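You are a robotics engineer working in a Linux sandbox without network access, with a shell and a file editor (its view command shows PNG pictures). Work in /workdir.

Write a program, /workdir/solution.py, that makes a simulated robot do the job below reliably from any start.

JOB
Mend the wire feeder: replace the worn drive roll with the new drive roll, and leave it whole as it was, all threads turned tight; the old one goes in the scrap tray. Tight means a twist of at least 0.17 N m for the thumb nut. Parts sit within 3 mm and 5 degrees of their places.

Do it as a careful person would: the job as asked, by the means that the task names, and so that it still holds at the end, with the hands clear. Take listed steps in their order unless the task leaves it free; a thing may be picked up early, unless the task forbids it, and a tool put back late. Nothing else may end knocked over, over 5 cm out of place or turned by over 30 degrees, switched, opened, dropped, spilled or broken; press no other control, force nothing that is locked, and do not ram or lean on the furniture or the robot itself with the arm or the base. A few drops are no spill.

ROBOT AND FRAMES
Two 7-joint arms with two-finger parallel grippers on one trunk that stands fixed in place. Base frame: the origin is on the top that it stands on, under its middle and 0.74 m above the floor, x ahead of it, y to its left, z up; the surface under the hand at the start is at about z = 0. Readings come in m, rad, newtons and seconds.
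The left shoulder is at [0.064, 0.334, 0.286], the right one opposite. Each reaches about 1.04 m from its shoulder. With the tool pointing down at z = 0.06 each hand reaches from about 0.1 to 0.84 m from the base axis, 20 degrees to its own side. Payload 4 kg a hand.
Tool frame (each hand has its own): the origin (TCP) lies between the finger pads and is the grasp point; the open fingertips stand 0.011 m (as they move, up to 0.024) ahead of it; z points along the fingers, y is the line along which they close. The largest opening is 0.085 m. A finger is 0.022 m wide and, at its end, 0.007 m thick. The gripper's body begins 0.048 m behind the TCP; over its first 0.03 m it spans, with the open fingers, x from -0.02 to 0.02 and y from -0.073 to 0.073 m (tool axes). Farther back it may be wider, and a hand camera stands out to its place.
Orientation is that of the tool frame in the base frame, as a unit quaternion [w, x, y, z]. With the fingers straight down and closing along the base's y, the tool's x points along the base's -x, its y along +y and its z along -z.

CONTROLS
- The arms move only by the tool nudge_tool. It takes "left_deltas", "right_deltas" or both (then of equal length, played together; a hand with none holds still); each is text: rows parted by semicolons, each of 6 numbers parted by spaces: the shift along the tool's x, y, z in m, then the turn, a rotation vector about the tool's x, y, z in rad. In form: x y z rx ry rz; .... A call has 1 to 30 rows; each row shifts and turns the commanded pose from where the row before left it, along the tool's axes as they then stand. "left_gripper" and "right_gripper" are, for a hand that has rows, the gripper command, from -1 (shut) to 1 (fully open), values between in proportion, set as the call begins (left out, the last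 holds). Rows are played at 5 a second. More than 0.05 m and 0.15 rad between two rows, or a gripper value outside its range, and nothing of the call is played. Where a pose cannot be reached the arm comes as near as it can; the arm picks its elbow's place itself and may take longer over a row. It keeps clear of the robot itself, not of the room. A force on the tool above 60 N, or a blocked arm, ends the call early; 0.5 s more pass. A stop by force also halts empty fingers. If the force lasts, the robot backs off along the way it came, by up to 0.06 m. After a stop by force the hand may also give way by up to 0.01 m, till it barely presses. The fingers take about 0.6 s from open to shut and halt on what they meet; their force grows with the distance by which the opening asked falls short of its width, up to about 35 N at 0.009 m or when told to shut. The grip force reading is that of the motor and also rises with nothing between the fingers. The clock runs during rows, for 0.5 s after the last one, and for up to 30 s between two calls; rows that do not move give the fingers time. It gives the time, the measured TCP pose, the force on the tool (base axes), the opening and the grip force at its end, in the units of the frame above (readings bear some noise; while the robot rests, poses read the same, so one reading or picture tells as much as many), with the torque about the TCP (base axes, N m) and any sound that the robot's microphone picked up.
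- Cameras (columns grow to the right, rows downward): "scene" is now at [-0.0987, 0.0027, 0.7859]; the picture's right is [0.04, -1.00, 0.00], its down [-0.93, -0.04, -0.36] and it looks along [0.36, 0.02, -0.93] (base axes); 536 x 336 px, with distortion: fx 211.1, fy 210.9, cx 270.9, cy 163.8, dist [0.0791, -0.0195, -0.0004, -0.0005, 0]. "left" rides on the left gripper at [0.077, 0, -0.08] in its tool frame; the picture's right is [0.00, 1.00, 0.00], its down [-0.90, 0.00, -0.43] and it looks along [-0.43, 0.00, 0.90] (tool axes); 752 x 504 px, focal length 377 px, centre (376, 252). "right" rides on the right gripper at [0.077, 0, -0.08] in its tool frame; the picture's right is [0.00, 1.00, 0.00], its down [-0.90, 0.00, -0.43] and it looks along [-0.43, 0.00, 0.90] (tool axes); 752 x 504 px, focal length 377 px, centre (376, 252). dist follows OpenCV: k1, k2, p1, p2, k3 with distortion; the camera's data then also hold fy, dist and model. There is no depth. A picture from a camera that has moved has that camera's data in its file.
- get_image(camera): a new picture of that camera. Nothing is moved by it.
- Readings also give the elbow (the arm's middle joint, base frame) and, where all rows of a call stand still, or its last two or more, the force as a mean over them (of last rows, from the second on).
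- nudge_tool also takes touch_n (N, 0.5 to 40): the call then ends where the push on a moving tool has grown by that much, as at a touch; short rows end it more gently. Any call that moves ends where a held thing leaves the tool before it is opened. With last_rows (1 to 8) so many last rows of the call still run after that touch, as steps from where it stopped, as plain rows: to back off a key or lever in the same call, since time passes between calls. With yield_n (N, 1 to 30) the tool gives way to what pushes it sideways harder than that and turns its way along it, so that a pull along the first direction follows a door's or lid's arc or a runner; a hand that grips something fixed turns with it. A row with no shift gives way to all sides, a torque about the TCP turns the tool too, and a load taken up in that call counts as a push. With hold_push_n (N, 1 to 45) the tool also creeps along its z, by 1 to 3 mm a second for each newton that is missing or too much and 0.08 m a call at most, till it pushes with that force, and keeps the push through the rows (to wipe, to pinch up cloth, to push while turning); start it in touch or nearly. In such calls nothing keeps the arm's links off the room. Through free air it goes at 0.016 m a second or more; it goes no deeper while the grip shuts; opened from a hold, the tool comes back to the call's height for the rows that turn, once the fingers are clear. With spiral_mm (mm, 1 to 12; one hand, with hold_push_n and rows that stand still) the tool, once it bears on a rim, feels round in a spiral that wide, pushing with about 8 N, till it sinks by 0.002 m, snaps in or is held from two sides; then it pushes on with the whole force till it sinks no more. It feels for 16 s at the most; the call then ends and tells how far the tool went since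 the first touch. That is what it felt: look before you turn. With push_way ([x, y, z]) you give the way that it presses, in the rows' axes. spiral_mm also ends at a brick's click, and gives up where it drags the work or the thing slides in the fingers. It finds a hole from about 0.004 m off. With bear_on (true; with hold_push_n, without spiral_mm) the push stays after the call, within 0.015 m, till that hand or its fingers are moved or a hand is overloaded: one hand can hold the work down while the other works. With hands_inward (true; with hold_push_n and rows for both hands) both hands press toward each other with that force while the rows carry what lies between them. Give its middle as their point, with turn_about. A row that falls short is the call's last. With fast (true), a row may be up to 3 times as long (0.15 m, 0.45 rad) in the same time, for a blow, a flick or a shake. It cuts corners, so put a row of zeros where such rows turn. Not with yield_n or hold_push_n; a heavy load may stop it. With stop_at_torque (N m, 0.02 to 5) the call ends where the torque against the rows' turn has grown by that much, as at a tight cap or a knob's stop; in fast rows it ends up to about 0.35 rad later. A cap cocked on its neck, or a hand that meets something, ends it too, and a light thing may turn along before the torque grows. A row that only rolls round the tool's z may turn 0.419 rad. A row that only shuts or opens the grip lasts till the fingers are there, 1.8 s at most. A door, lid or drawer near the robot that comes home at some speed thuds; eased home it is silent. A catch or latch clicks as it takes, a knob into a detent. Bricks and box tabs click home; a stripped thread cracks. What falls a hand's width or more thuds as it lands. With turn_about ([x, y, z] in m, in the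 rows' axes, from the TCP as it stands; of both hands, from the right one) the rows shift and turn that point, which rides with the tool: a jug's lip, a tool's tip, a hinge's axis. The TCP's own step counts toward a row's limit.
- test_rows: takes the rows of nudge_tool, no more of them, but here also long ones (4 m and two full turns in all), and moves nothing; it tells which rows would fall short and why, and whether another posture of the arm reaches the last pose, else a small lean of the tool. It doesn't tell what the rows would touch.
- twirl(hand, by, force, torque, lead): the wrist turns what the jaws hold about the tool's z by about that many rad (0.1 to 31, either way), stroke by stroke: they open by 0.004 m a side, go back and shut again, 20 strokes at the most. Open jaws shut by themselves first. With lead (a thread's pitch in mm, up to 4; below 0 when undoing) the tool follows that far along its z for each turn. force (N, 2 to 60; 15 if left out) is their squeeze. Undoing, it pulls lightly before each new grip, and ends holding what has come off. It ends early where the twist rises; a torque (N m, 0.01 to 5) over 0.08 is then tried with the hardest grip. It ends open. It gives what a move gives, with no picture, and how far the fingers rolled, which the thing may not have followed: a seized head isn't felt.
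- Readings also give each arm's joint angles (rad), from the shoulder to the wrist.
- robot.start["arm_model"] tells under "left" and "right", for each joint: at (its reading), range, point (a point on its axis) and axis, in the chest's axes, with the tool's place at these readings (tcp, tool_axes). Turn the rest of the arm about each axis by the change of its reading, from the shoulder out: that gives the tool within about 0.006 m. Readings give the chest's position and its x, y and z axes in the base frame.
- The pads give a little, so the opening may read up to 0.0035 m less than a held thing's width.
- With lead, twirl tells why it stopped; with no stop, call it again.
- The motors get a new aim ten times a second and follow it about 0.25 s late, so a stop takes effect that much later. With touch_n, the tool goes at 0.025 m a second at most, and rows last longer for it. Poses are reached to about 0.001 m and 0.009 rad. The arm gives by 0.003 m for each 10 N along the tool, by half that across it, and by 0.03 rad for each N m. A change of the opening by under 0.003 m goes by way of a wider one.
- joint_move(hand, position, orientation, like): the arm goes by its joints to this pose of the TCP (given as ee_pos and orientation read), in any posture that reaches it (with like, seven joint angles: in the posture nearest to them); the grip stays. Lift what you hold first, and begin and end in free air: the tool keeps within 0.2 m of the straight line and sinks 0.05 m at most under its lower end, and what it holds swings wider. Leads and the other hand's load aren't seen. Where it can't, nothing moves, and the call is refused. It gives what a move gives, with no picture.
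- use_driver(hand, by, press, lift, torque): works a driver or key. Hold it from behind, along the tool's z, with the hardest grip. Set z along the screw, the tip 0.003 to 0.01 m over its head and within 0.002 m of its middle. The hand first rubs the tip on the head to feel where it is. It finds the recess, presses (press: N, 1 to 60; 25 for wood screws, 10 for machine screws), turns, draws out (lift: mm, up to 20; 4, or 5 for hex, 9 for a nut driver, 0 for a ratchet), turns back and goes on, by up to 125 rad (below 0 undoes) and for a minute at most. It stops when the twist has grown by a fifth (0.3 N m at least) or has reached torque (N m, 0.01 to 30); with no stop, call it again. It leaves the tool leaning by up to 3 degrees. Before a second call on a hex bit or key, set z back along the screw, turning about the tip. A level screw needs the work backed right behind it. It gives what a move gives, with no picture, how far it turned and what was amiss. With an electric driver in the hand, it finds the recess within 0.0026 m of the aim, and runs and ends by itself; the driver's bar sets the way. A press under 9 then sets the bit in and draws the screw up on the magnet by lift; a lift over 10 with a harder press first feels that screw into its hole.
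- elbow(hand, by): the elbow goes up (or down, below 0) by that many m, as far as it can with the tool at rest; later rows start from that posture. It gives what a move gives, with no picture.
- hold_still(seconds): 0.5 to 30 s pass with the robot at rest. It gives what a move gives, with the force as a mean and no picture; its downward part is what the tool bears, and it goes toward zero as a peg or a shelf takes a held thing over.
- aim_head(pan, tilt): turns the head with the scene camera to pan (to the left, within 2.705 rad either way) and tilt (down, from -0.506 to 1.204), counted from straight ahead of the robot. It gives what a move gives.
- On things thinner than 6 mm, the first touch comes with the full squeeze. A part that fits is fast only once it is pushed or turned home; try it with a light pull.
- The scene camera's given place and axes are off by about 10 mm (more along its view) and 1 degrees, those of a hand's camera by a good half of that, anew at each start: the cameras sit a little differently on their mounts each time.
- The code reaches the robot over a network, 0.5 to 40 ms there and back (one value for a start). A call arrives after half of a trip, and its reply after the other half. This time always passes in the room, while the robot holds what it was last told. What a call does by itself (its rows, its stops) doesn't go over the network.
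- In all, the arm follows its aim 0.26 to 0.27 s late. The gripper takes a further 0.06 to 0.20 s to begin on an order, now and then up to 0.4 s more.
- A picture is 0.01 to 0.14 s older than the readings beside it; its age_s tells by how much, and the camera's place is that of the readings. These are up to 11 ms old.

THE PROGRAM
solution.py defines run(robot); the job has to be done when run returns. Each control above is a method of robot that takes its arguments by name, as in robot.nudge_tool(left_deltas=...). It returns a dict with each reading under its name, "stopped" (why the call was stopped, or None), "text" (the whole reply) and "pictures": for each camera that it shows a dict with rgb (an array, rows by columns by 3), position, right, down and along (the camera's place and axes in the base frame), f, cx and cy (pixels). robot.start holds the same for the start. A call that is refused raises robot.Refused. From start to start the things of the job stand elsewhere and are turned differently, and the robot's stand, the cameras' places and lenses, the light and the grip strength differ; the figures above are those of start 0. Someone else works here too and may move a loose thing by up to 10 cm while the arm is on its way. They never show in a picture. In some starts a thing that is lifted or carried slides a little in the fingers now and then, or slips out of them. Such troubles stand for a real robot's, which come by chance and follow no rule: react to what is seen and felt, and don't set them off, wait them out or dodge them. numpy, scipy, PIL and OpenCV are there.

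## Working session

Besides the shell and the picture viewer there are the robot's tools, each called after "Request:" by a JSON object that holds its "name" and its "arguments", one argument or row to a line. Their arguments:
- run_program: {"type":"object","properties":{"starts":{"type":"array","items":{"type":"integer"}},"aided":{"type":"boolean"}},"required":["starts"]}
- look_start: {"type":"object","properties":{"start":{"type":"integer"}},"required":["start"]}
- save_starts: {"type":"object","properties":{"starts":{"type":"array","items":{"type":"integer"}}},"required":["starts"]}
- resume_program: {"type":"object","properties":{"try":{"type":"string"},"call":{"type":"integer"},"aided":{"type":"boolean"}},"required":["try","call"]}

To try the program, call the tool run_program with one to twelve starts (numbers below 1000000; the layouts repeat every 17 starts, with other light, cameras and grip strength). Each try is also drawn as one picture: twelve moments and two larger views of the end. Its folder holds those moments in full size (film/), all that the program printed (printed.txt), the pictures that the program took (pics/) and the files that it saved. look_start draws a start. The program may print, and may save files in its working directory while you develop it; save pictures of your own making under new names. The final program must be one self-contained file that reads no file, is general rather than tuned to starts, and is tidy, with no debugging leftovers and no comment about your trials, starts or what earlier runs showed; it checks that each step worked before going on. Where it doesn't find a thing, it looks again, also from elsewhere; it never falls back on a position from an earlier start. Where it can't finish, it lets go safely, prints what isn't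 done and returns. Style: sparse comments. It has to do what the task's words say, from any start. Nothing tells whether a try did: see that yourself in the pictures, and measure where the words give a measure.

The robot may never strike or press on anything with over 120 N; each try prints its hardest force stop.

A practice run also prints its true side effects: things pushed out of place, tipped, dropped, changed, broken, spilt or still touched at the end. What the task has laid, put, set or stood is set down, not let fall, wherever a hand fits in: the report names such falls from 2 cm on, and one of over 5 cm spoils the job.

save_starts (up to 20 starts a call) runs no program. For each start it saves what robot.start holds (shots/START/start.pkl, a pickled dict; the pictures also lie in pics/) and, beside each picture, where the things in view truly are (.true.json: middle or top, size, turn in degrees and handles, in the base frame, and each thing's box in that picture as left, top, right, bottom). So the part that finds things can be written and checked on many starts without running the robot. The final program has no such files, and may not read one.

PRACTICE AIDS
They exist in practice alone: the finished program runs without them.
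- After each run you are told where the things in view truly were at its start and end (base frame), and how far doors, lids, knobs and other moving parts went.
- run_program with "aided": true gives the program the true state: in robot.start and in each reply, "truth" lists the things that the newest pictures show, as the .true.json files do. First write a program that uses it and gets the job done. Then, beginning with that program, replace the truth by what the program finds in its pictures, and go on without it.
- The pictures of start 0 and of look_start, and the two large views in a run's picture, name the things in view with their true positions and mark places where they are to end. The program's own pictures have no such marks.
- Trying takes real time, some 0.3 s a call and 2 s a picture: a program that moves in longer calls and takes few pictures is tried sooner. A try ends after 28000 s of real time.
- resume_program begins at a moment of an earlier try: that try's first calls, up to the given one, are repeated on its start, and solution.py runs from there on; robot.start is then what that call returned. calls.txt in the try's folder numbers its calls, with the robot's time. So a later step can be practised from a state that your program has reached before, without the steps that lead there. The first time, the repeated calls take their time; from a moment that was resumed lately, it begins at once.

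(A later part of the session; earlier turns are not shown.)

Request:
{"name": "run_program", "arguments": {
  "starts": [0,15],
  "aided": true
}}

```text
start 0: the program ran to its end; ended at 743 s after 448 calls; force stops 0; side effects: none; picture: runs/007_start0/film.png
truly, at the start (base frame, m): new drive roll middle [0.325, 0.197, 0.006], turned 49.0 degrees; bearing bridge middle [0.22, -0.15, 0.072], turned -90.0 degrees; thumb nut middle [0.22, -0.095, 0.085], turned -90.0 degrees; thumb nut middle [0.22, -0.205, 0.085], turned -90.0 degrees; worn drive roll middle [0.22, -0.15, 0.048], turned -90.0 degrees; scrap top [0.22, -0.41, 0.004], turned -87.0 degrees; leaflet middle [0.498, -0.108, 0.133], turned -101.0 degrees; scrap tray middle [0.22, -0.41, 0.015], turned -87.0 degrees
truly, at the end (base frame, m): new drive roll middle [0.22, -0.15, 0.048], turned 49.0 degrees; bearing bridge middle [0.22, -0.15, 0.071], turned -90.0 degrees; thumb nut middle [0.22, -0.095, 0.085], turned 96.0 degrees; thumb nut middle [0.22, -0.205, 0.085], turned 109.0 degrees; worn drive roll middle [0.223, -0.392, 0.01], turned -89.0 degrees; scrap top [0.22, -0.41, 0.004], turned -87.0 degrees; scrap tray middle [0.22, -0.41, 0.015], turned -87.0 degrees; leaflet middle [0.498, -0.108, 0.133], turned -101.0 degrees
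[0.2195, -0.2051, 0.1117] yaw -0.220 F [-0.4, -2.6, 2.1] M [-0.01, -0.02, 0.18] w 0.0248 34.5 q [ 1.25  0.77 -0.06  1.36  0.05  1.01 -1.1 ] {}
732.5 tight p [0.2193, -0.2051, 0.1117] yaw -0.265 F [0.7, -0.4, 2.2] M [0.01, 0.01, 0.18] w 0.0248 34.7 q [ 1.24  0.77 -0.07  1.36  0.06  1.01 -1.06] {}
733.2 tight p [0.2186, -0.2045, 0.1115] yaw -0.313 F [0.6, 0.1, 3.2] M [0.02, -0.04, 0.1] w 0.0248 35.1 q [ 1.23  0.77 -0.08  1.36  0.07  1.01 -1.02] {}
734.0 tight p [0.219, -0.2045, 0.1114] yaw -0.366 F [-1.4, -1.1, 1.2] M [-0.05, 0.03, 0.12] w 0.0246 35.0 q [ 1.23  0.77 -0.1   1.36  0.08  1.01 -0.97] {}
734.7 tight p [0.2189, -0.2045, 0.1114] yaw -0.417 F [-0.6, -1.4, 0.3] M [0.01, 0.01, 0.27] w 0.024 34.3 q [ 1.22  0.77 -0.11  1.36  0.09  1.01 -0.93] {}
735.4 tight p [0.219, -0.2045, 0.1114] yaw -0.458 F [0.6, -0.1, 1.3] M [-0.03, 0.04, 0.32] w 0.0244 34.9 q [ 1.21  0.77 -0.12  1.36  0.1   1.01 -0.9 ] {}
736.2 tight p [0.219, -0.2048, 0.1113] yaw -0.507 F [-0.4, 0.8, 0.5] M [-0.03, 0.02, 0.42] w 0.0244 34.9 q [ 1.21  0.78 -0.13  1.36  0.11  1.01 -0.85] {}
    T thumb nut [0.22, -0.205, 0.085] 110.0 0 [0.076, 0.093]
736.9 tight p [0.2188, -0.2047, 0.1113] yaw -0.563 F [-0.9, 0.1, 0.3] M [0.05, -0.05, 0.32] w 0.0248 34.7 q [ 1.2   0.78 -0.15  1.36  0.12  1.01 -0.81] {}
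737.6 tight p [0.219, -0.2047, 0.1113] yaw -0.611 F [0.3, 0.5, 0.1] M [-0.04, 0.03, 0.34] w 0.0248 35.3 q [ 1.19  0.78 -0.16  1.36  0.13  1.01 -0.77] {}
738.4 tight p [0.219, -0.2047, 0.1113] yaw -0.662 F [-0.5, -0.6, -0.2] M [0.03, -0.06, 0.26] w 0.0248 34.6 q [ 1.18  0.78 -0.17  1.36  0.14  1.02 -0.72] {}
739.1 tight p [0.219, -0.2047, 0.1113] yaw -0.711 F [-0.3, -1.1, -0.1] M [0.0, -0.01, 0.23] w 0.0248 34.7 q [ 1.18  0.78 -0.18  1.36  0.16  1.02 -0.68] {}
    T thumb nut [0.22, -0.205, 0.085] 109.0 0 [0.076, 0.093]
739.9 tight p [0.2193, -0.2048, 0.1113] yaw -0.763 F [1.6, 0.8, 2.8] M [0.08, -0.04, 0.14] w 0.0248 34.5 q [ 1.17  0.78 -0.2   1.36  0.16  1.02 -0.63] {}
    T thumb nut [0.22, -0.095, 0.085] 96.0 0 [0.076, 0.093]
740.6 tight p [0.219, -0.2045, 0.1113] yaw -0.815 F [-0.4, 1.3, 1.3] M [-0.01, 0.01, 0.12] w 0.0248 34.6 q [ 1.16  0.78 -0.21  1.36  0.17  1.02 -0.59] {}
741.5 still p [0.2191, -0.2045, 0.1111] yaw -0.823 F [-0.3, 0.1, -0.1] M [0.0, -0.06, 0.0] w 0.0408 0.2 q [ 1.16  0.78 -0.22  1.36  0.18  1.02 -0.58] {}
742.7 move err [ 0.1 -0.7 -0.5] p [0.2192, -0.2052, 0.1595] yaw -0.815 F [0.7, -0.4, 0.7] M [0.0, 0.04, 0.0] w 0.0408 0.0 q [ 1.16  0.73 -0.22  1.3   0.16  1.13 -0.58] {}

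start 15: the program crashed; ended at 410 s after 244 calls; force stops 0; side effects: none; picture: runs/007_start15/film.png
truly, at the start (base frame, m): new drive roll middle [0.147, 0.12, 0.006], turned -39.0 degrees; bearing bridge middle [0.262, -0.092, 0.072], turned -45.0 degrees; thumb nut middle [0.223, -0.053, 0.085], turned -45.0 degrees; thumb nut middle [0.3, -0.131, 0.085], turned -45.0 degrees; worn drive roll middle [0.262, -0.092, 0.048], turned -45.0 degrees; scrap top [0.445, -0.276, 0.004], turned -42.0 degrees; scrap tray middle [0.445, -0.276, 0.015], turned -42.0 degrees; leaflet middle [0.472, 0.062, 0.133], turned -36.0 degrees
truly, at the end (base frame, m): new drive roll middle [0.262, -0.092, 0.048], turned -39.0 degrees; spacer collar middle [0.434, -0.267, 0.022], turned -41.0 degrees; bearing bridge middle [0.184, -0.254, 0.005], turned -45.0 degrees; thumb nut middle [0.141, -0.126, 0.009], turned 43.0 degrees; thumb nut middle [0.19, -0.13, 0.009], turned 107.0 degrees; worn drive roll middle [0.434, -0.267, 0.01], turned -45.0 degrees; scrap top [0.445, -0.277, 0.004], turned -42.0 degrees; scrap tray middle [0.445, -0.277, 0.015], turned -42.0 degrees; leaflet middle [0.472, 0.062, 0.133], turned -36.0 degrees
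 1.01 -1.93  2.36  0.94  1.41 -0.23] {}
395.2 move err [-0.9 -0.8 -1.2] p [0.2607, -0.0927, 0.1588] yaw -2.360 F [0.2, -0.8, -0.7] M [-0.01, -0.01, 0.0] w 0.0396 39.6 q [ 0.44  1.19 -1.65  1.63  1.19  1.62  0.27] {}
396.1 move err [-0.6  0.2 -0.8] p [0.261, -0.0917, 0.1052] yaw -2.360 F [-0.1, -0.2, -0.5] M [-0.01, 0.01, 0.03] w 0.0396 39.6 q [ 0.43  1.27 -1.58  1.7   1.27  1.55  0.23] {}
396.9 move err [-0.6  0.2 -1. ] p [0.261, -0.0917, 0.105] yaw -2.360 F [-0.6, 0.1, -0.8] M [0.01, 0.01, -0.02] w 0.0396 39.6 q [ 0.43  1.27 -1.58  1.7   1.27  1.55  0.23] {}
397.6 move err [ 0.1 -0.1  0.1] p [0.2617, -0.092, 0.1061] yaw -2.360 F [0.2, 1.4, -0.8] M [0.01, 0.0, 0.04] w 0.0396 38.8 q [ 0.43  1.27 -1.58  1.7   1.27  1.55  0.23] {}
    T new drive roll [0.262, -0.092, 0.089] -39.0 0 [0.082, 0.095]
402.8 move err [ 0.  -0.4  3.6] p [0.2616, -0.0923, 0.0656] yaw -2.360 F [-0.3, 0.6, -0.7] M [0.02, 0.0, -0.02] w 0.0396 39.9 q [ 0.44  1.32 -1.53  1.73  1.34  1.49  0.21] {'stopped': 'stopped in row 22 (left hand): touch'}
    T new drive roll [0.262, -0.092, 0.048] -39.0 0 [0.042, 0.054]
404.0 still p [0.2616, -0.0923, 0.0655] yaw -2.360 F [0.2, 0.4, -0.2] M [0.0, -0.01, 0.02] w 0.0542 0.1 q [ 0.44  1.32 -1.53  1.73  1.34  1.49  0.21] {}
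405.5 move err [-0.7 -0.5 -0.9] p [0.2609, -0.0928, 0.1591] yaw -2.360 F [-0.1, -0.2, -0.4] M [0.04, -0.04, 0.02] w 0.0542 0.1 q [ 0.43  1.18 -1.64  1.63  1.19  1.61  0.27] {}
408.5 move err [-0.6 -1.7  0.1] p [0.2256, -0.2138, 0.1601] yaw -0.786 F [-0.1, -0.1, 1.5] M [0.01, 0.03, -0.01] w 0.0379 0.0 q [ 0.77  1.1  -1.32  1.23  1.05  1.52 -1.14] {}
409.7 move err [ 0.5 -1.2  0. ] p [0.2267, -0.2133, 0.07] yaw -0.786 F [0.6, -0.5, 0.7] M [-0.02, 0.0, 0.0] w 0.0379 0.1 q [ 0.76  1.21 -1.24  1.33  1.13  1.36 -1.19] {}
Traceback (most recent call last):
  File "solution.py", line 143, in run
    pick('spacer collar',spots[3],psi,0.038,0.0255); insert('spacer collar',c,psi-np.pi/2,0.107,0.0795); leave('collar',0.036)
    ~~~~^^^^^^^^^^^^^^^^^^^^^^^^^^^^^^^^^^^^^^^^^^^
  File "solution.py", line 130, in pick
    p=near(name,Z(spot,0))['centre']
      ~~~~^^^^^^^^^^^^^^^^
  File "solution.py", line 79, in near
    return min(ts,key=lambda t:np.linalg.norm(np.array(t['centre'])-p))
ValueError: min() iterable argument is empty
```

```bash
cd /workdir; ls runs; wc runs/00[78]*/printed.txt
```

```text
002_start0
003_start0
004_start0
005_start0
006_start0
007_start0
007_start15
   484  13020  68898 runs/007_start0/printed.txt
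   256   6843  36523 runs/007_start15/printed.txt
   740  19863 105421 total
```

```bash
cd /workdir; ls -l --time-style=full-iso runs/007*/film.png; cat > cond.py <<'E'
import re,sys
f,t0,t1=sys.argv[1],float(sys.argv[2]),float(sys.argv[3]); pat=sys.argv[4] if len(sys.argv)>4 else ''
t=0
for l in open(f):
    m=re.match(r'([\d.]+) (\w+).*? p \[(.*?)\] yaw (\S+) F \[(.*?)\] M \[(.*?)\] w (\S+) (\S+) q \[(.*?)\] (.*)',l)
    if m:
        t=float(m[1])
        if t0<=t<=t1 and re.search(pat,l):
            q=m[9].split(); print(m[1],m[2],' '.join('%.1f'%(float(x)*1e3) for x in m[3].split(',')),'y',m[4],'F',m[5].replace(',',''),'Mz',m[6].split(',')[2],'w %.1f'%(float(m[7])*1e3),'q',q[2],q[6],m[10][1:-1].replace("'stopped': ",'')[:130])
    elif t0<=t<=t1 and re.search(pat,l): print(l.strip()[2:70])
E
python3 cond.py runs/007_start0/printed.txt 20 150 'break|turn|back'; echo; python3 cond.py runs/007_start15/printed.txt 130 400 ' T |stopped|reach'
```

```text
-rw-r--r-- 1 agent agent 1274123 1970-01-01 00:00:00.000000000 +0000 runs/007_start0/film.png
-rw-r--r-- 1 agent agent 1310140 1970-01-01 00:00:00.000000000 +0000 runs/007_start15/film.png
27.2 break 219.5 -94.9 104.1 y 2.939 F -0.2 0.5 -0.2 Mz  -0.06 w 24.6 q -0.04 2.11 
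27.9 break 219.5 -94.9 104.1 y 2.967 F 0.5 -0.6 0.7 Mz  -0.05 w 24.6 q -0.03 2.09 
28.6 break 219.5 -94.9 104.1 y 2.997 F 0.6 0.3 2.9 Mz  -0.05 w 24.6 q -0.02 2.06 
29.4 break 219.5 -94.9 104.1 y 3.023 F 0.7 0.7 3.3 Mz  -0.05 w 24.6 q -0.02 2.04 
30.1 break 219.5 -95.0 104.1 y 3.080 F -0.1 0.5 2.6 Mz  -0.04 w 24.6 q -0. 1.99 
30.9 break 219.5 -95.0 104.2 y 3.134 F 0.1 1.3 2.3 Mz  -0.05 w 24.6 q 0.04 1.96 
31.6 break 219.5 -95.0 104.2 y -3.090 F 0.0 0.4 3.8 Mz  -0.02 w 24.6 q 0.05 1.92 
37.8 turn 220.4 -94.7 104.8 y 0.830 F 0.4 3.5 3.5 Mz  -0.02 w 24.6 q 1.08 -1.3 
46.0 back 219.9 -94.7 103.6 y 2.913 F -1.0 0.1 0.6 Mz  0.02 w 33.2 q -0.04 2.13 
51.7 turn 220.3 -94.9 104.6 y 0.834 F -1.0 1.3 2.9 Mz  0.0 w 24.1 q 1.08 -1.3 
57.4 back 219.4 -95.4 103.6 y 2.909 F -0.9 -0.1 -0.5 Mz  0.0 w 33.2 q -0.04 2.14 
62.6 turn 220.2 -94.7 104.0 y 0.639 F 3.9 -0.8 -3.8 Mz  -0.04 w 24.0 q 1.07 -1.11 
68.2 back 219.4 -94.6 104.6 y 2.905 F 0.3 -0.7 0.1 Mz  -0.01 w 33.1 q -0.46 1.84 
73.4 turn 220.4 -94.6 105.7 y 0.836 F 2.9 -0.6 -0.8 Mz  -0.02 w 24.7 q 0.82 -1.48 
78.4 back 219.7 -95.4 106.6 y 2.913 F 0.0 0.7 0.3 Mz  -0.03 w 33.6 q -0.93 1.5 
86.1 turn 220.1 -94.6 107.1 y 0.834 F 2.3 0.4 2.3 Mz  0.03 w 25.1 q 0.2 -1.9 
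94.2 back 220.1 -95.2 106.5 y 2.911 F -0.4 0.7 0.4 Mz  0.01 w 32.5 q -0.91 1.51 
100.1 turn 219.9 -95.0 107.0 y 0.830 F 0.4 0.8 3.0 Mz  -0.01 w 24.8 q 0.22 -1.88 
105.8 back 219.7 -95.1 106.2 y 2.907 F 0.4 -0.7 -0.6 Mz  0.03 w 33.8 q -0.92 1.51 
110.8 turn 220.0 -94.9 106.3 y 0.635 F 2.5 -0.3 -3.3 Mz  -0.02 w 24.5 q 0.32 -1.62 
116.2 back 220.1 -95.3 108.9 y 2.905 F -0.5 0.2 0.0 Mz  0.02 w 33.2 q -0.81 1.59 
121.2 turn 219.7 -95.0 109.4 y 0.834 F 1.4 -0.8 0.6 Mz  -0.04 w 24.6 q 1.11 -1.29 
126.2 back 220.2 -95.2 109.0 y 2.915 F -0.7 0.5 -0.4 Mz  -0.01 w 33.0 q -1.03 1.44 
133.8 turn 219.9 -94.9 109.6 y 0.827 F 0.6 1.6 2.6 Mz  0.03 w 24.5 q 0.09 -1.97 
141.7 back 220.4 -95.0 109.2 y 2.911 F -0.1 -0.4 -0.2 Mz  0.02 w 32.9 q -1.03 1.44 
147.6 turn 219.9 -95.4 109.2 y 0.830 F -0.1 0.3 -0.2 Mz  -0.03 w 24.6 q 0.09 -1.97 

thumb nut [0.223, -0.053, 0.091] -60.0 0 [0.082, 0.099]
thumb nut [0.223, -0.053, 0.091] -179.0 0 [0.082, 0.1]
thumb nut [0.222, -0.052, 0.111] -179.0 0 [0.103, 0.12]
thumb nut [0.223, -0.052, 0.143] -179.0 0 [0.134, 0.151]
thumb nut [0.141, -0.126, 0.021] 43.0 0 [0.012, 0.029]
thumb nut [0.3, -0.131, 0.085] -45.0 0 [0.076, 0.093]
159.2 move 140.7 -126.1 26.4 y -0.786 F -0.5 0.2 1.5 Mz  -0.01 w 24.9 q -0.24 -0.86 'stopped in row 9 (left hand): touch'
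thumb nut [0.141, -0.126, 0.009] 43.0 0 [0.0, 0.017]
thumb nut [0.3, -0.131, 0.086] -165.0 0 [0.077, 0.094]
thumb nut [0.3, -0.131, 0.086] 76.0 0 [0.078, 0.095]
thumb nut [0.3, -0.131, 0.087] -44.0 0 [0.078, 0.095]
thumb nut [0.3, -0.131, 0.088] -164.0 0 [0.079, 0.096]
thumb nut [0.3, -0.131, 0.088] 76.0 0 [0.08, 0.097]
thumb nut [0.3, -0.131, 0.089] -44.0 0 [0.08, 0.098]
thumb nut [0.3, -0.131, 0.09] -164.0 0 [0.081, 0.098]
thumb nut [0.3, -0.131, 0.09] 76.0 0 [0.082, 0.099]
thumb nut [0.301, -0.131, 0.093] -44.0 0 [0.084, 0.101]
thumb nut [0.3, -0.13, 0.093] -165.0 6 [0.083, 0.103]
thumb nut [0.301, -0.131, 0.113] -165.0 6 [0.103, 0.123]
thumb nut [0.301, -0.131, 0.131] -165.0 6 [0.121, 0.142]
291.9 move 185.4 -170.3 160.3 y -0.780 F -0.3 -0.2 -0.9 Mz  -0.03 w 0.1 q -0.16 -0.63 'stopped in row 18 (left hand): the held thing left the tool; the commanded pose is now the measured one', 'heard': 'thud'
thumb nut [0.141, -0.126, 0.009] 43.0 0 [0.0, 0.017]
thumb nut [0.19, -0.13, 0.009] 107.0 0 [0.0, 0.017]
295.7 move 184.3 -170.4 23.9 y -0.789 F -0.5 -0.3 0.2 Mz  -0.01 w 0.1 q -0.13 -0.65 'stopped in row 9 (left hand): touch'
bearing bridge [0.262, -0.092, 0.09] -45.0 1 [0.085, 0.096]
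bearing bridge [0.259, -0.092, 0.141] -45.0 1 [0.135, 0.146]
bearing bridge [0.183, -0.255, 0.017] -45.0 1 [0.012, 0.023]
317.5 move 184.7 -255.0 24.6 y -0.789 F 0.3 -0.1 -0.4 Mz  0.06 w 26.0 q -0.13 -0.66 'stopped in row 8 (left hand): touch'
bearing bridge [0.184, -0.254, 0.005] -45.0 0 [0.0, 0.01]
spacer collar [0.261, -0.092, 0.08] -45.0 0 [0.074, 0.086]
335.4 move 261.6 -92.0 119.6 y -2.358 F -0.5 0.4 0.9 Mz  -0.01 w 0.0 q -0.56 0.86 'stopped in row 7 (left hand): the held thing left the tool; the commanded pose is now the measured one'
spacer collar [0.262, -0.092, 0.06] -43.0 0 [0.054, 0.066]
343.1 move 226.8 -212.6 23.9 y -0.790 F 0.2 -0.5 0.2 Mz  -0.04 w 0.0 q -0.14 -0.59 'stopped in row 9 (left hand): touch'
new drive roll [0.147, 0.12, 0.006] -39.0 0 [0.0, 0.012]
worn drive roll [0.262, -0.09, 0.142] -45.0 1 [0.136, 0.148]
367.4 move 431.2 -263.7 31.2 y -2.362 F 0.2 -1.2 0.5 Mz  -0.02 w 40.1 q -0.46 1.05 'stopped in row 16 (left hand): touch'
worn drive roll [0.434, -0.267, 0.01] -45.0 0 [0.004, 0.016]
new drive roll [0.147, 0.121, 0.041] -39.0 0 [0.035, 0.047]
new drive roll [0.262, -0.092, 0.089] -39.0 0 [0.082, 0.095]
```

```bash
cd /workdir; python3 - <<'E'
import pickle
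from PIL import Image,ImageDraw
for r in ('007_start0','007_start15'):
    S=pickle.load(open(f'runs/{r}/shots.pkl','rb'))
    print(' | '.join('%d %s'%(i,s['tag']) for i,s in enumerate(S)))
E
cat > sm.py <<'E'
import pickle,sys
from PIL import Image,ImageDraw
cols=int(sys.argv[1]);sc=float(sys.argv[2]);crop=eval(sys.argv[3]);ims=[]
for a in sys.argv[4:]:
    r,ids=a.split(':');S=pickle.load(open(f'runs/{r}/shots.pkl','rb'))
    for i in ids.split(','):
        im=Image.fromarray(S[int(i)]['rgb'])
        if crop: im=im.crop(crop)
        im=im.resize((int(im.width*sc),int(im.height*sc)),Image.LANCZOS);ImageDraw.Draw(im).text((3,3),r+' '+i,fill=(255,255,0));ims.append(im)
w,h=ims[0].size;W=Image.new('RGB',(w*cols,h*((len(ims)+cols-1)//cols)))
for k,i in enumerate(ims):W.paste(i,(w*(k%cols),h*(k//cols)))
W.save('pics/a.png')
E
python3 sm.py 3 0.85 None 007_start0:9,16,18,21,28,34,35,38,40; python3 cond.py runs/007_start0/printed.txt 445 600 'turn|tight|pull|press|stopped| T ' | cut -c1-150
```

```text
0 whole | 1 whole | 2 whole | 3 whole | 4 whole | 5 nut on | 6 held nut | 7 held nut | 8 mat nut | 9 after nut | 10 nut on | 11 held nut | 12 held nut | 13 mat nut | 14 after nut | 15 bridge on | 16 held bridge | 17 held bridge | 18 mat bridge | 19 after bridge | 20 after bridge | 21 collar on | 22 held collar | 23 held collar | 24 mat collar | 25 after collar | 26 worn on | 27 worn on | 28 held worn | 29 tray | 30 tray | 31 tray | 32 bare | 33 bare | 34 bare | 35 bare | 36 bare | 37 mat new drive roll | 38 mat new drive roll | 39 held new drive roll | 40 held new drive roll | 41 put roll | 42 mat spacer collar | 43 mat spacer collar | 44 held spacer collar | 45 held spacer collar | 46 put collar | 47 mat bearing bridge | 48 mat bearing bridge | 49 held bearing bridge | 50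 held bearing bridge | 51 put bridge | 52 mat thumb nut | 53 mat thumb nut | 54 held thumb nut | 55 held nut | 56 nut touch | 57 put nut | 58 mat thumb nut | 59 mat thumb nut | 60 held thumb nut | 61 held nut | 62 nut touch | 63 put nut
0 whole | 1 whole | 2 whole | 3 whole | 4 whole | 5 nut on | 6 held nut | 7 held nut | 8 mat nut | 9 after nut | 10 nut on | 11 held nut | 12 held nut | 13 mat nut | 14 after nut | 15 bridge on | 16 held bridge | 17 held bridge | 18 mat bridge | 19 after bridge | 20 after bridge | 21 collar on | 22 held collar | 23 held collar | 24 mat collar | 25 after collar | 26 worn on | 27 worn on | 28 held worn | 29 tray | 30 tray | 31 tray | 32 bare | 33 bare | 34 bare | 35 bare | 36 bare | 37 mat new drive roll | 38 mat new drive roll | 39 held new drive roll | 40 held new drive roll | 41 put roll | 42 mat spacer collar | 43 mat spacer collar
bearing bridge [0.22, -0.15, 0.095] -90.0 0 [0.09, 0.1]
449.7 move 220.2 -150.7 91.5 y -1.576 F -0.5 1.3 0.6 Mz  0.0 w 26.1 q -0.41 0.04 'stopped in row 14 (left hand): touch'
bearing bridge [0.22, -0.15, 0.072] -90.0 0 [0.067, 0.077]
thumb nut [0.3, 0.001, 0.042] -1.0 1 [0.034, 0.051]
thumb nut [0.3, 0.058, 0.009] 13.0 0 [0.0, 0.017]
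thumb nut [0.219, -0.096, 0.098] 125.0 1 [0.09, 0.107]
472.5 move 220.1 -94.7 108.7 y 0.632 F 0.2 0.4 -0.1 Mz  0.01 w 24.9 q 0.07 -1.79 'stopped in row 9 (left hand): touch'
thumb nut [0.22, -0.095, 0.091] 125.0 0 [0.082, 0.099]
474.9 press 220.1 -94.7 108.7 y 0.632 F -0.5 0.5 2.7 Mz  -0.01 w 24.9 q 0.07 -1.79 
479.3 turn 219.6 -94.8 108.3 y 2.724 F -2.9 -0.3 0.0 Mz  0.04 w 24.9 q -1.03 1.62 
thumb nut [0.22, -0.095, 0.09] -115.0 0 [0.082, 0.099]
480.4 pull 219.6 -94.8 108.3 y 2.721 F -2.9 -1.0 -6.3 Mz  -0.01 w 24.9 q -1.03 1.63 
481.2 unpull 219.6 -94.8 108.3 y 2.721 F -3.2 -0.4 -6.0 Mz  -0.02 w 24.9 q -1.03 1.63 
493.0 turn 219.3 -94.6 109.0 y 2.737 F -2.6 -1.7 -0.4 Mz  0.01 w 24.7 q -0.98 1.65 
thumb nut [0.22, -0.095, 0.09] 5.0 0 [0.081, 0.098]
504.2 turn 220.2 -95.3 109.4 y 2.739 F -0.8 0.6 0.2 Mz  -0.03 w 24.8 q -0.97 1.66 
thumb nut [0.22, -0.095, 0.089] 125.0 0 [0.08, 0.098]
515.2 turn 220.1 -94.9 109.7 y 2.739 F -0.4 0.2 0.3 Mz  0.02 w 24.6 q -0.97 1.65 
thumb nut [0.22, -0.095, 0.088] -114.0 0 [0.08, 0.097]
525.9 turn 220.0 -95.0 110.4 y 2.737 F -1.3 0.6 0.3 Mz  -0.03 w 24.7 q -0.98 1.66 
thumb nut [0.22, -0.095, 0.088] 6.0 0 [0.079, 0.096]
537.4 turn 219.3 -94.8 109.4 y 2.726 F -2.9 -1.7 0.2 Mz  0.06 w 24.8 q -0.98 1.66 
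thumb nut [0.22, -0.095, 0.087] 126.0 0 [0.078, 0.095]
548.1 turn 219.5 -94.7 110.0 y 2.739 F -4.1 -1.0 0.3 Mz  -0.01 w 24.9 q -0.98 1.65 
thumb nut [0.22, -0.095, 0.086] -113.0 0 [0.078, 0.095]
558.8 turn 220.1 -95.1 109.3 y 2.745 F -2.9 -0.6 -0.9 Mz  0.04 w 24.9 q -0.97 1.65 
thumb nut [0.22, -0.095, 0.086] 7.0 0 [0.077, 0.094]
569.8 turn 219.5 -94.5 109.3 y 2.749 F -4.0 -1.7 -1.1 Mz  0.05 w 24.6 q -0.97 1.65 
thumb nut [0.22, -0.095, 0.085] 126.0 0 [0.076, 0.094]
577.0 turn 220.9 -94.7 109.9 y 0.372 F 0.1 1.1 0.5 Mz  -0.16 w 24.5 q 0.08 -1.53 'stopped in row 3 (left hand): the torque grew by the amount asked; t
thumb nut [0.22, -0.095, 0.085] 112.0 0 [0.076, 0.093]
thumb nut [0.3, 0.058, 0.009] 13.0 0 [0.0, 0.017]
581.5 tight 220.9 -94.4 109.9 y 0.635 F -1.3 2.4 0.6 Mz  0.14 w 23.7 q 0.15 -1.74 
thumb nut [0.22, -0.095, 0.085] 110.0 0 [0.076, 0.093]
582.3 tight 220.9 -94.5 109.9 y 0.584 F 0.0 1.4 2.7 Mz  0.17 w 23.7 q 0.14 -1.7 
thumb nut [0.22, -0.095, 0.085] 108.0 0 [0.076, 0.093]
583.0 tight 220.9 -94.6 109.9 y 0.537 F 0.4 -0.1 0.1 Mz  0.21 w 23.7 q 0.12 -1.66 
thumb nut [0.22, -0.095, 0.085] 106.0 0 [0.076, 0.093]
583.7 tight 221.1 -94.5 109.9 y 0.489 F -0.4 0.8 0.2 Mz  0.3 w 23.7 q 0.11 -1.62 
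thumb nut [0.22, -0.095, 0.085] 104.0 0 [0.076, 0.093]
584.5 tight 221.2 -94.6 109.9 y 0.441 F -0.1 0.0 1.0 Mz  0.25 w 24.6 q 0.1 -1.58 
thumb nut [0.22, -0.095, 0.085] 102.0 0 [0.076, 0.093]
585.2 tight 221.2 -94.6 109.9 y 0.389 F 1.6 -0.1 -0.8 Mz  0.32 w 24.6 q 0.08 -1.54 
thumb nut [0.22, -0.095, 0.085] 100.0 0 [0.076, 0.093]
586.0 tight 221.2 -94.7 109.8 y 0.342 F -1.4 -0.1 1.0 Mz  0.37 w 24.6 q 0.07 -1.5 
thumb nut [0.22, -0.095, 0.085] 98.0 0 [0.076, 0.093]
586.7 tight 221.4 -94.7 109.8 y 0.295 F -0.9 0.3 3.8 Mz  0.46 w 24.6 q 0.06 -1.47 
thumb nut [0.22, -0.095, 0.085] 96.0 0 [0.076, 0.093]
```

View /workdir/pics/a.png

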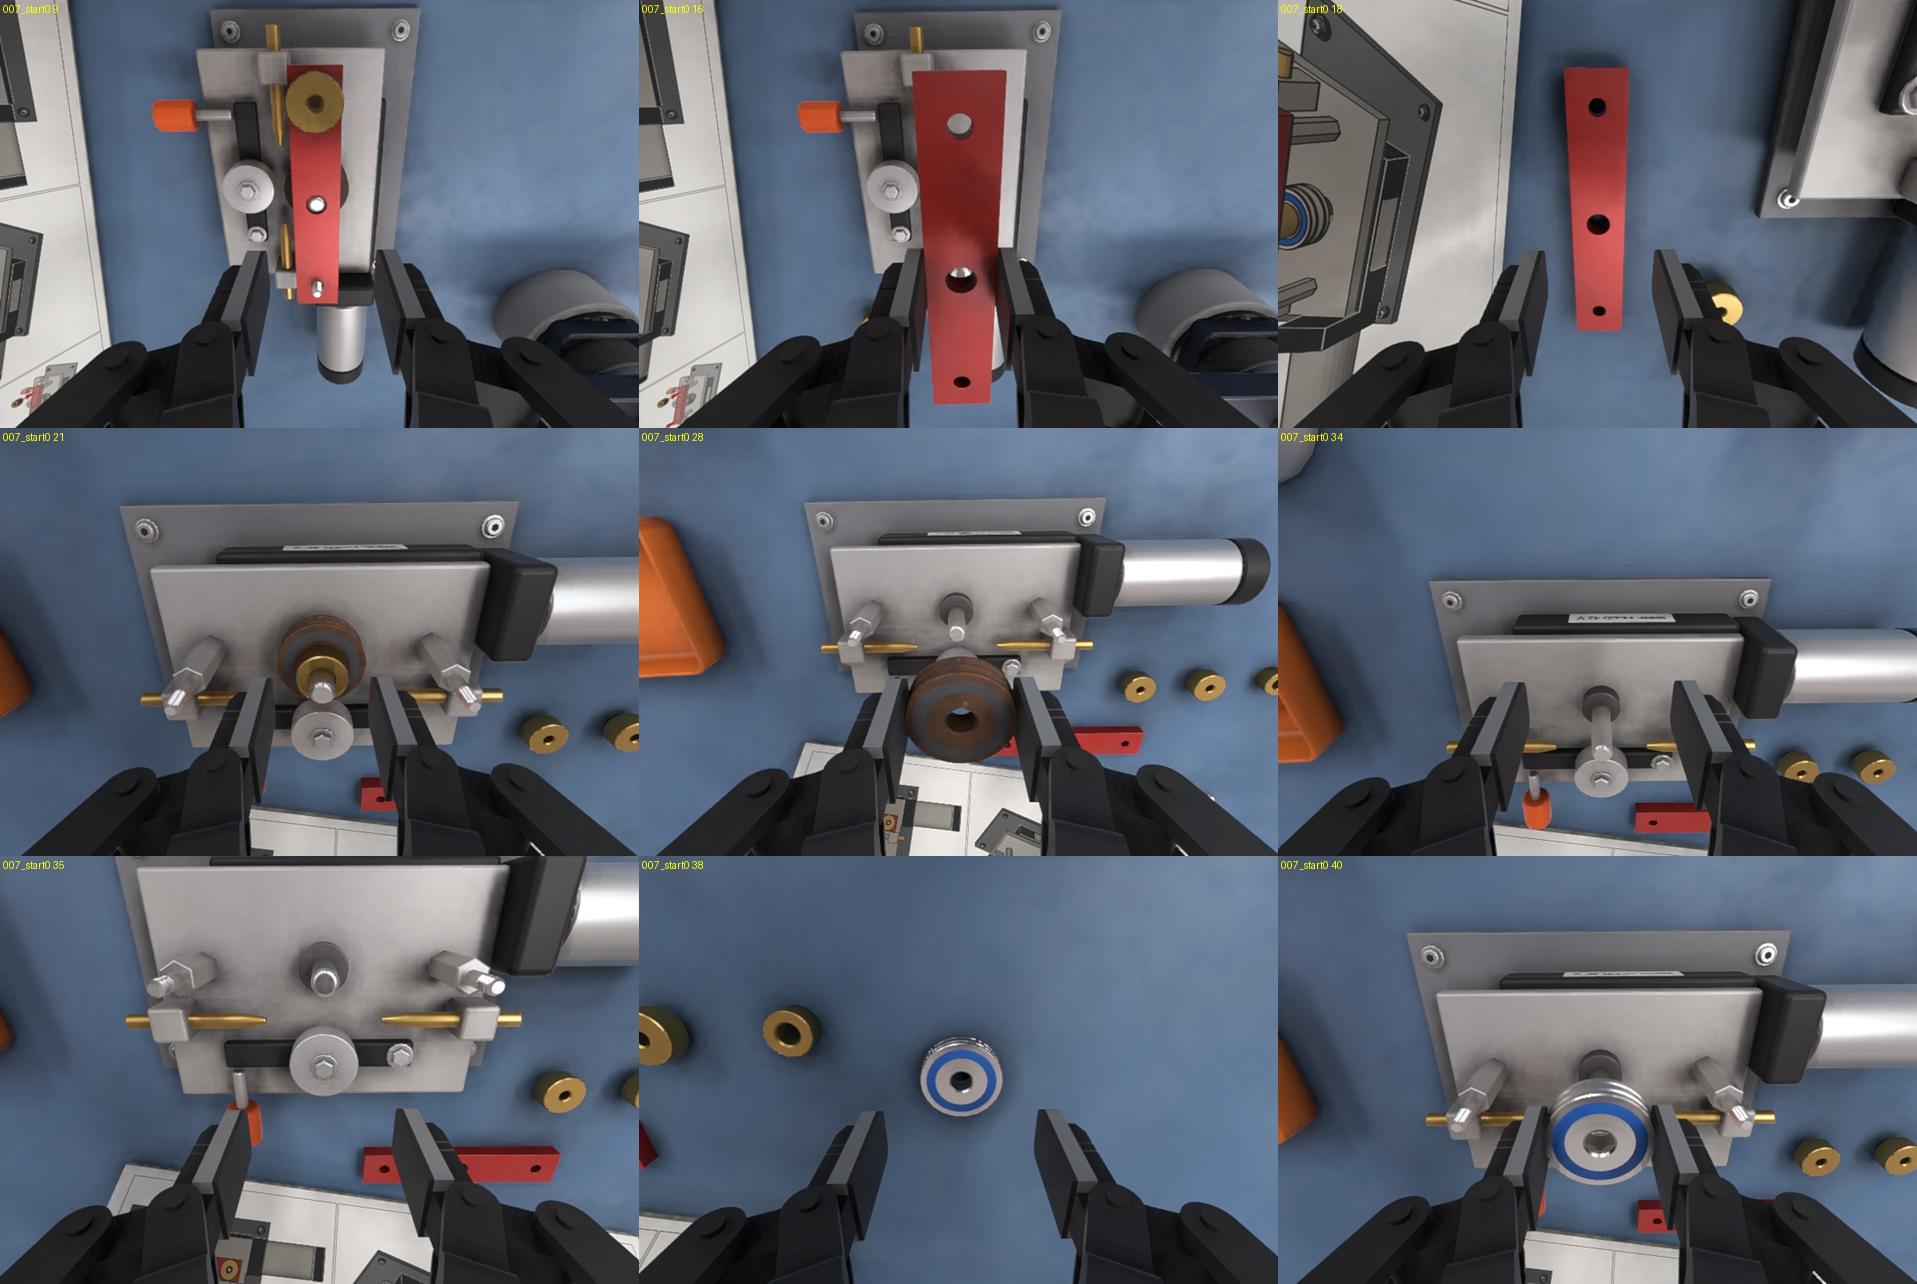

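Request:
{"name": "save_starts", "arguments": {
  "starts": [17,18,19,20,21,22,23,24,25,26,27,28,29,30,31,32,33,34,35,36]
}}

```text
shots/17: start.pkl, pics/000_scene.true.json, pics/000_right.true.json, pics/000_left.true.json
shots/18: start.pkl, pics/000_scene.true.json, pics/000_right.true.json, pics/000_left.true.json
shots/19: start.pkl, pics/000_scene.true.json, pics/000_right.true.json, pics/000_left.true.json
shots/20: start.pkl, pics/000_scene.true.json, pics/000_right.true.json, pics/000_left.true.json
shots/21: start.pkl, pics/000_scene.true.json, pics/000_right.true.json, pics/000_left.true.json
shots/22: start.pkl, pics/000_scene.true.json, pics/000_right.true.json, pics/000_left.true.json
shots/23: start.pkl, pics/000_scene.true.json, pics/000_right.true.json, pics/000_left.true.json
shots/24: start.pkl, pics/000_scene.true.json, pics/000_right.true.json, pics/000_left.true.json
shots/25: start.pkl, pics/000_scene.true.json, pics/000_right.true.json, pics/000_left.true.json
shots/26: start.pkl, pics/000_scene.true.json, pics/000_right.true.json, pics/000_left.true.json
shots/27: start.pkl, pics/000_scene.true.json, pics/000_right.true.json, pics/000_left.true.json
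shots/28: start.pkl, pics/000_scene.true.json, pics/000_right.true.json, pics/000_left.true.json
shots/29: start.pkl, pics/000_scene.true.json, pics/000_right.true.json, pics/000_left.true.json
shots/30: start.pkl, pics/000_scene.true.json, pics/000_right.true.json, pics/000_left.true.json
shots/31: start.pkl, pics/000_scene.true.json, pics/000_right.true.json, pics/000_left.true.json
shots/32: start.pkl, pics/000_scene.true.json, pics/000_right.true.json, pics/000_left.true.json
shots/33: start.pkl, pics/000_scene.true.json, pics/000_right.true.json, pics/000_left.true.json
shots/34: start.pkl, pics/000_scene.true.json, pics/000_right.true.json, pics/000_left.true.json
shots/35: start.pkl, pics/000_scene.true.json, pics/000_right.true.json, pics/000_left.true.json
shots/36: start.pkl, pics/000_scene.true.json, pics/000_right.true.json, pics/000_left.true.json
```

```bash
cd /workdir; cat > col.py <<'E'
import pickle,numpy as np,cv2
np.set_printoptions(suppress=True,precision=2,linewidth=200)
M={'scene':[],'left':[],'right':[]}
for s in range(37):
    st=pickle.load(open(f'shots/{s}/start.pkl','rb'))
    for c,p in st['pictures'].items():
        im=p['rgb'].astype(float); r,g,b=im.transpose(2,0,1)
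        m=(b>1.25*r)&(b>g)&(b>40)
        if m.sum()>2000: M[c].append(np.r_[np.median(im[m],0),p['f']])
for c,v in M.items():
    v=np.array(v); print(c,len(v),'min',v.min(0),'med',np.median(v,0),'max',v.max(0),'B/R',np.percentile(v[:,2]/v[:,0],[0,50,100]),'G/R',np.percentile(v[:,1]/v[:,0],[0,50,100]))
from PIL import Image
out=[]
for r,ids in (('007_start0',(1,3,21,28,38,40,30,16)),('007_start15',(1,3,21,28,38,40,30,16))):
    S=pickle.load(open(f'runs/{r}/shots.pkl','rb'))
    W=np.zeros((700,900,3),np.uint8)
    for i in ids:
        im=cv2.GaussianBlur(S[i]['rgb'].astype(np.float32),(0,0),0.8); rr,g,b=im.transpose(2,0,1)
        m=(b>1.25*rr)&(b>g)&(b>40); n=im*np.array([70,95,128])/np.median(im[m],0)+6
        gr=np.abs(cv2.Sobel(im,-1,1,0)).sum(2)+np.abs(cv2.Sobel(im,-1,0,1)).sum(2); k=gr<90
        x=np.log(n[...,0]/n[...,1])[k];y=np.log(n[...,1]/n[...,2])[k]
        W[np.clip(450-y*300,0,699).astype(int),np.clip(350+x*300,0,899).astype(int)]=im[k]
    for t in np.arange(-1,1.8,0.25):
        cv2.line(W,(int(350+t*300),0),(int(350+t*300),699),(60,60,60) if t else (160,160,160));cv2.line(W,(0,int(450-t*300)),(899,int(450-t*300)),(60,60,60) if t else (160,160,160))
    out.append(W)
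Image.fromarray(np.hstack(out)).save('pics/b.png')
E
python3 col.py; python3 sm.py 4 2.2 '(270,250,490,420)' 007_start0:6,22,39,28 007_start15:6,11,39,28
```

```text
scene 37 min [ 61.   71.   88.  199.8] med [ 79.   97.  120.  226.8] max [103. 128. 160. 282.] B/R [1.27 1.49 1.67] G/R [1.09 1.21 1.3 ]
left 37 min [ 54.   64.   76.  376.7] med [ 83.  100.  123.  376.7] max [132.  152.  179.  376.7] B/R [1.28 1.41 1.58] G/R [1.1  1.18 1.27]
right 36 min [ 60.   72.   90.  376.7] med [ 94.5 112.5 137.5 376.7] max [111.  136.  164.  376.7] B/R [1.34 1.46 1.73] G/R [1.14 1.2  1.31]
```

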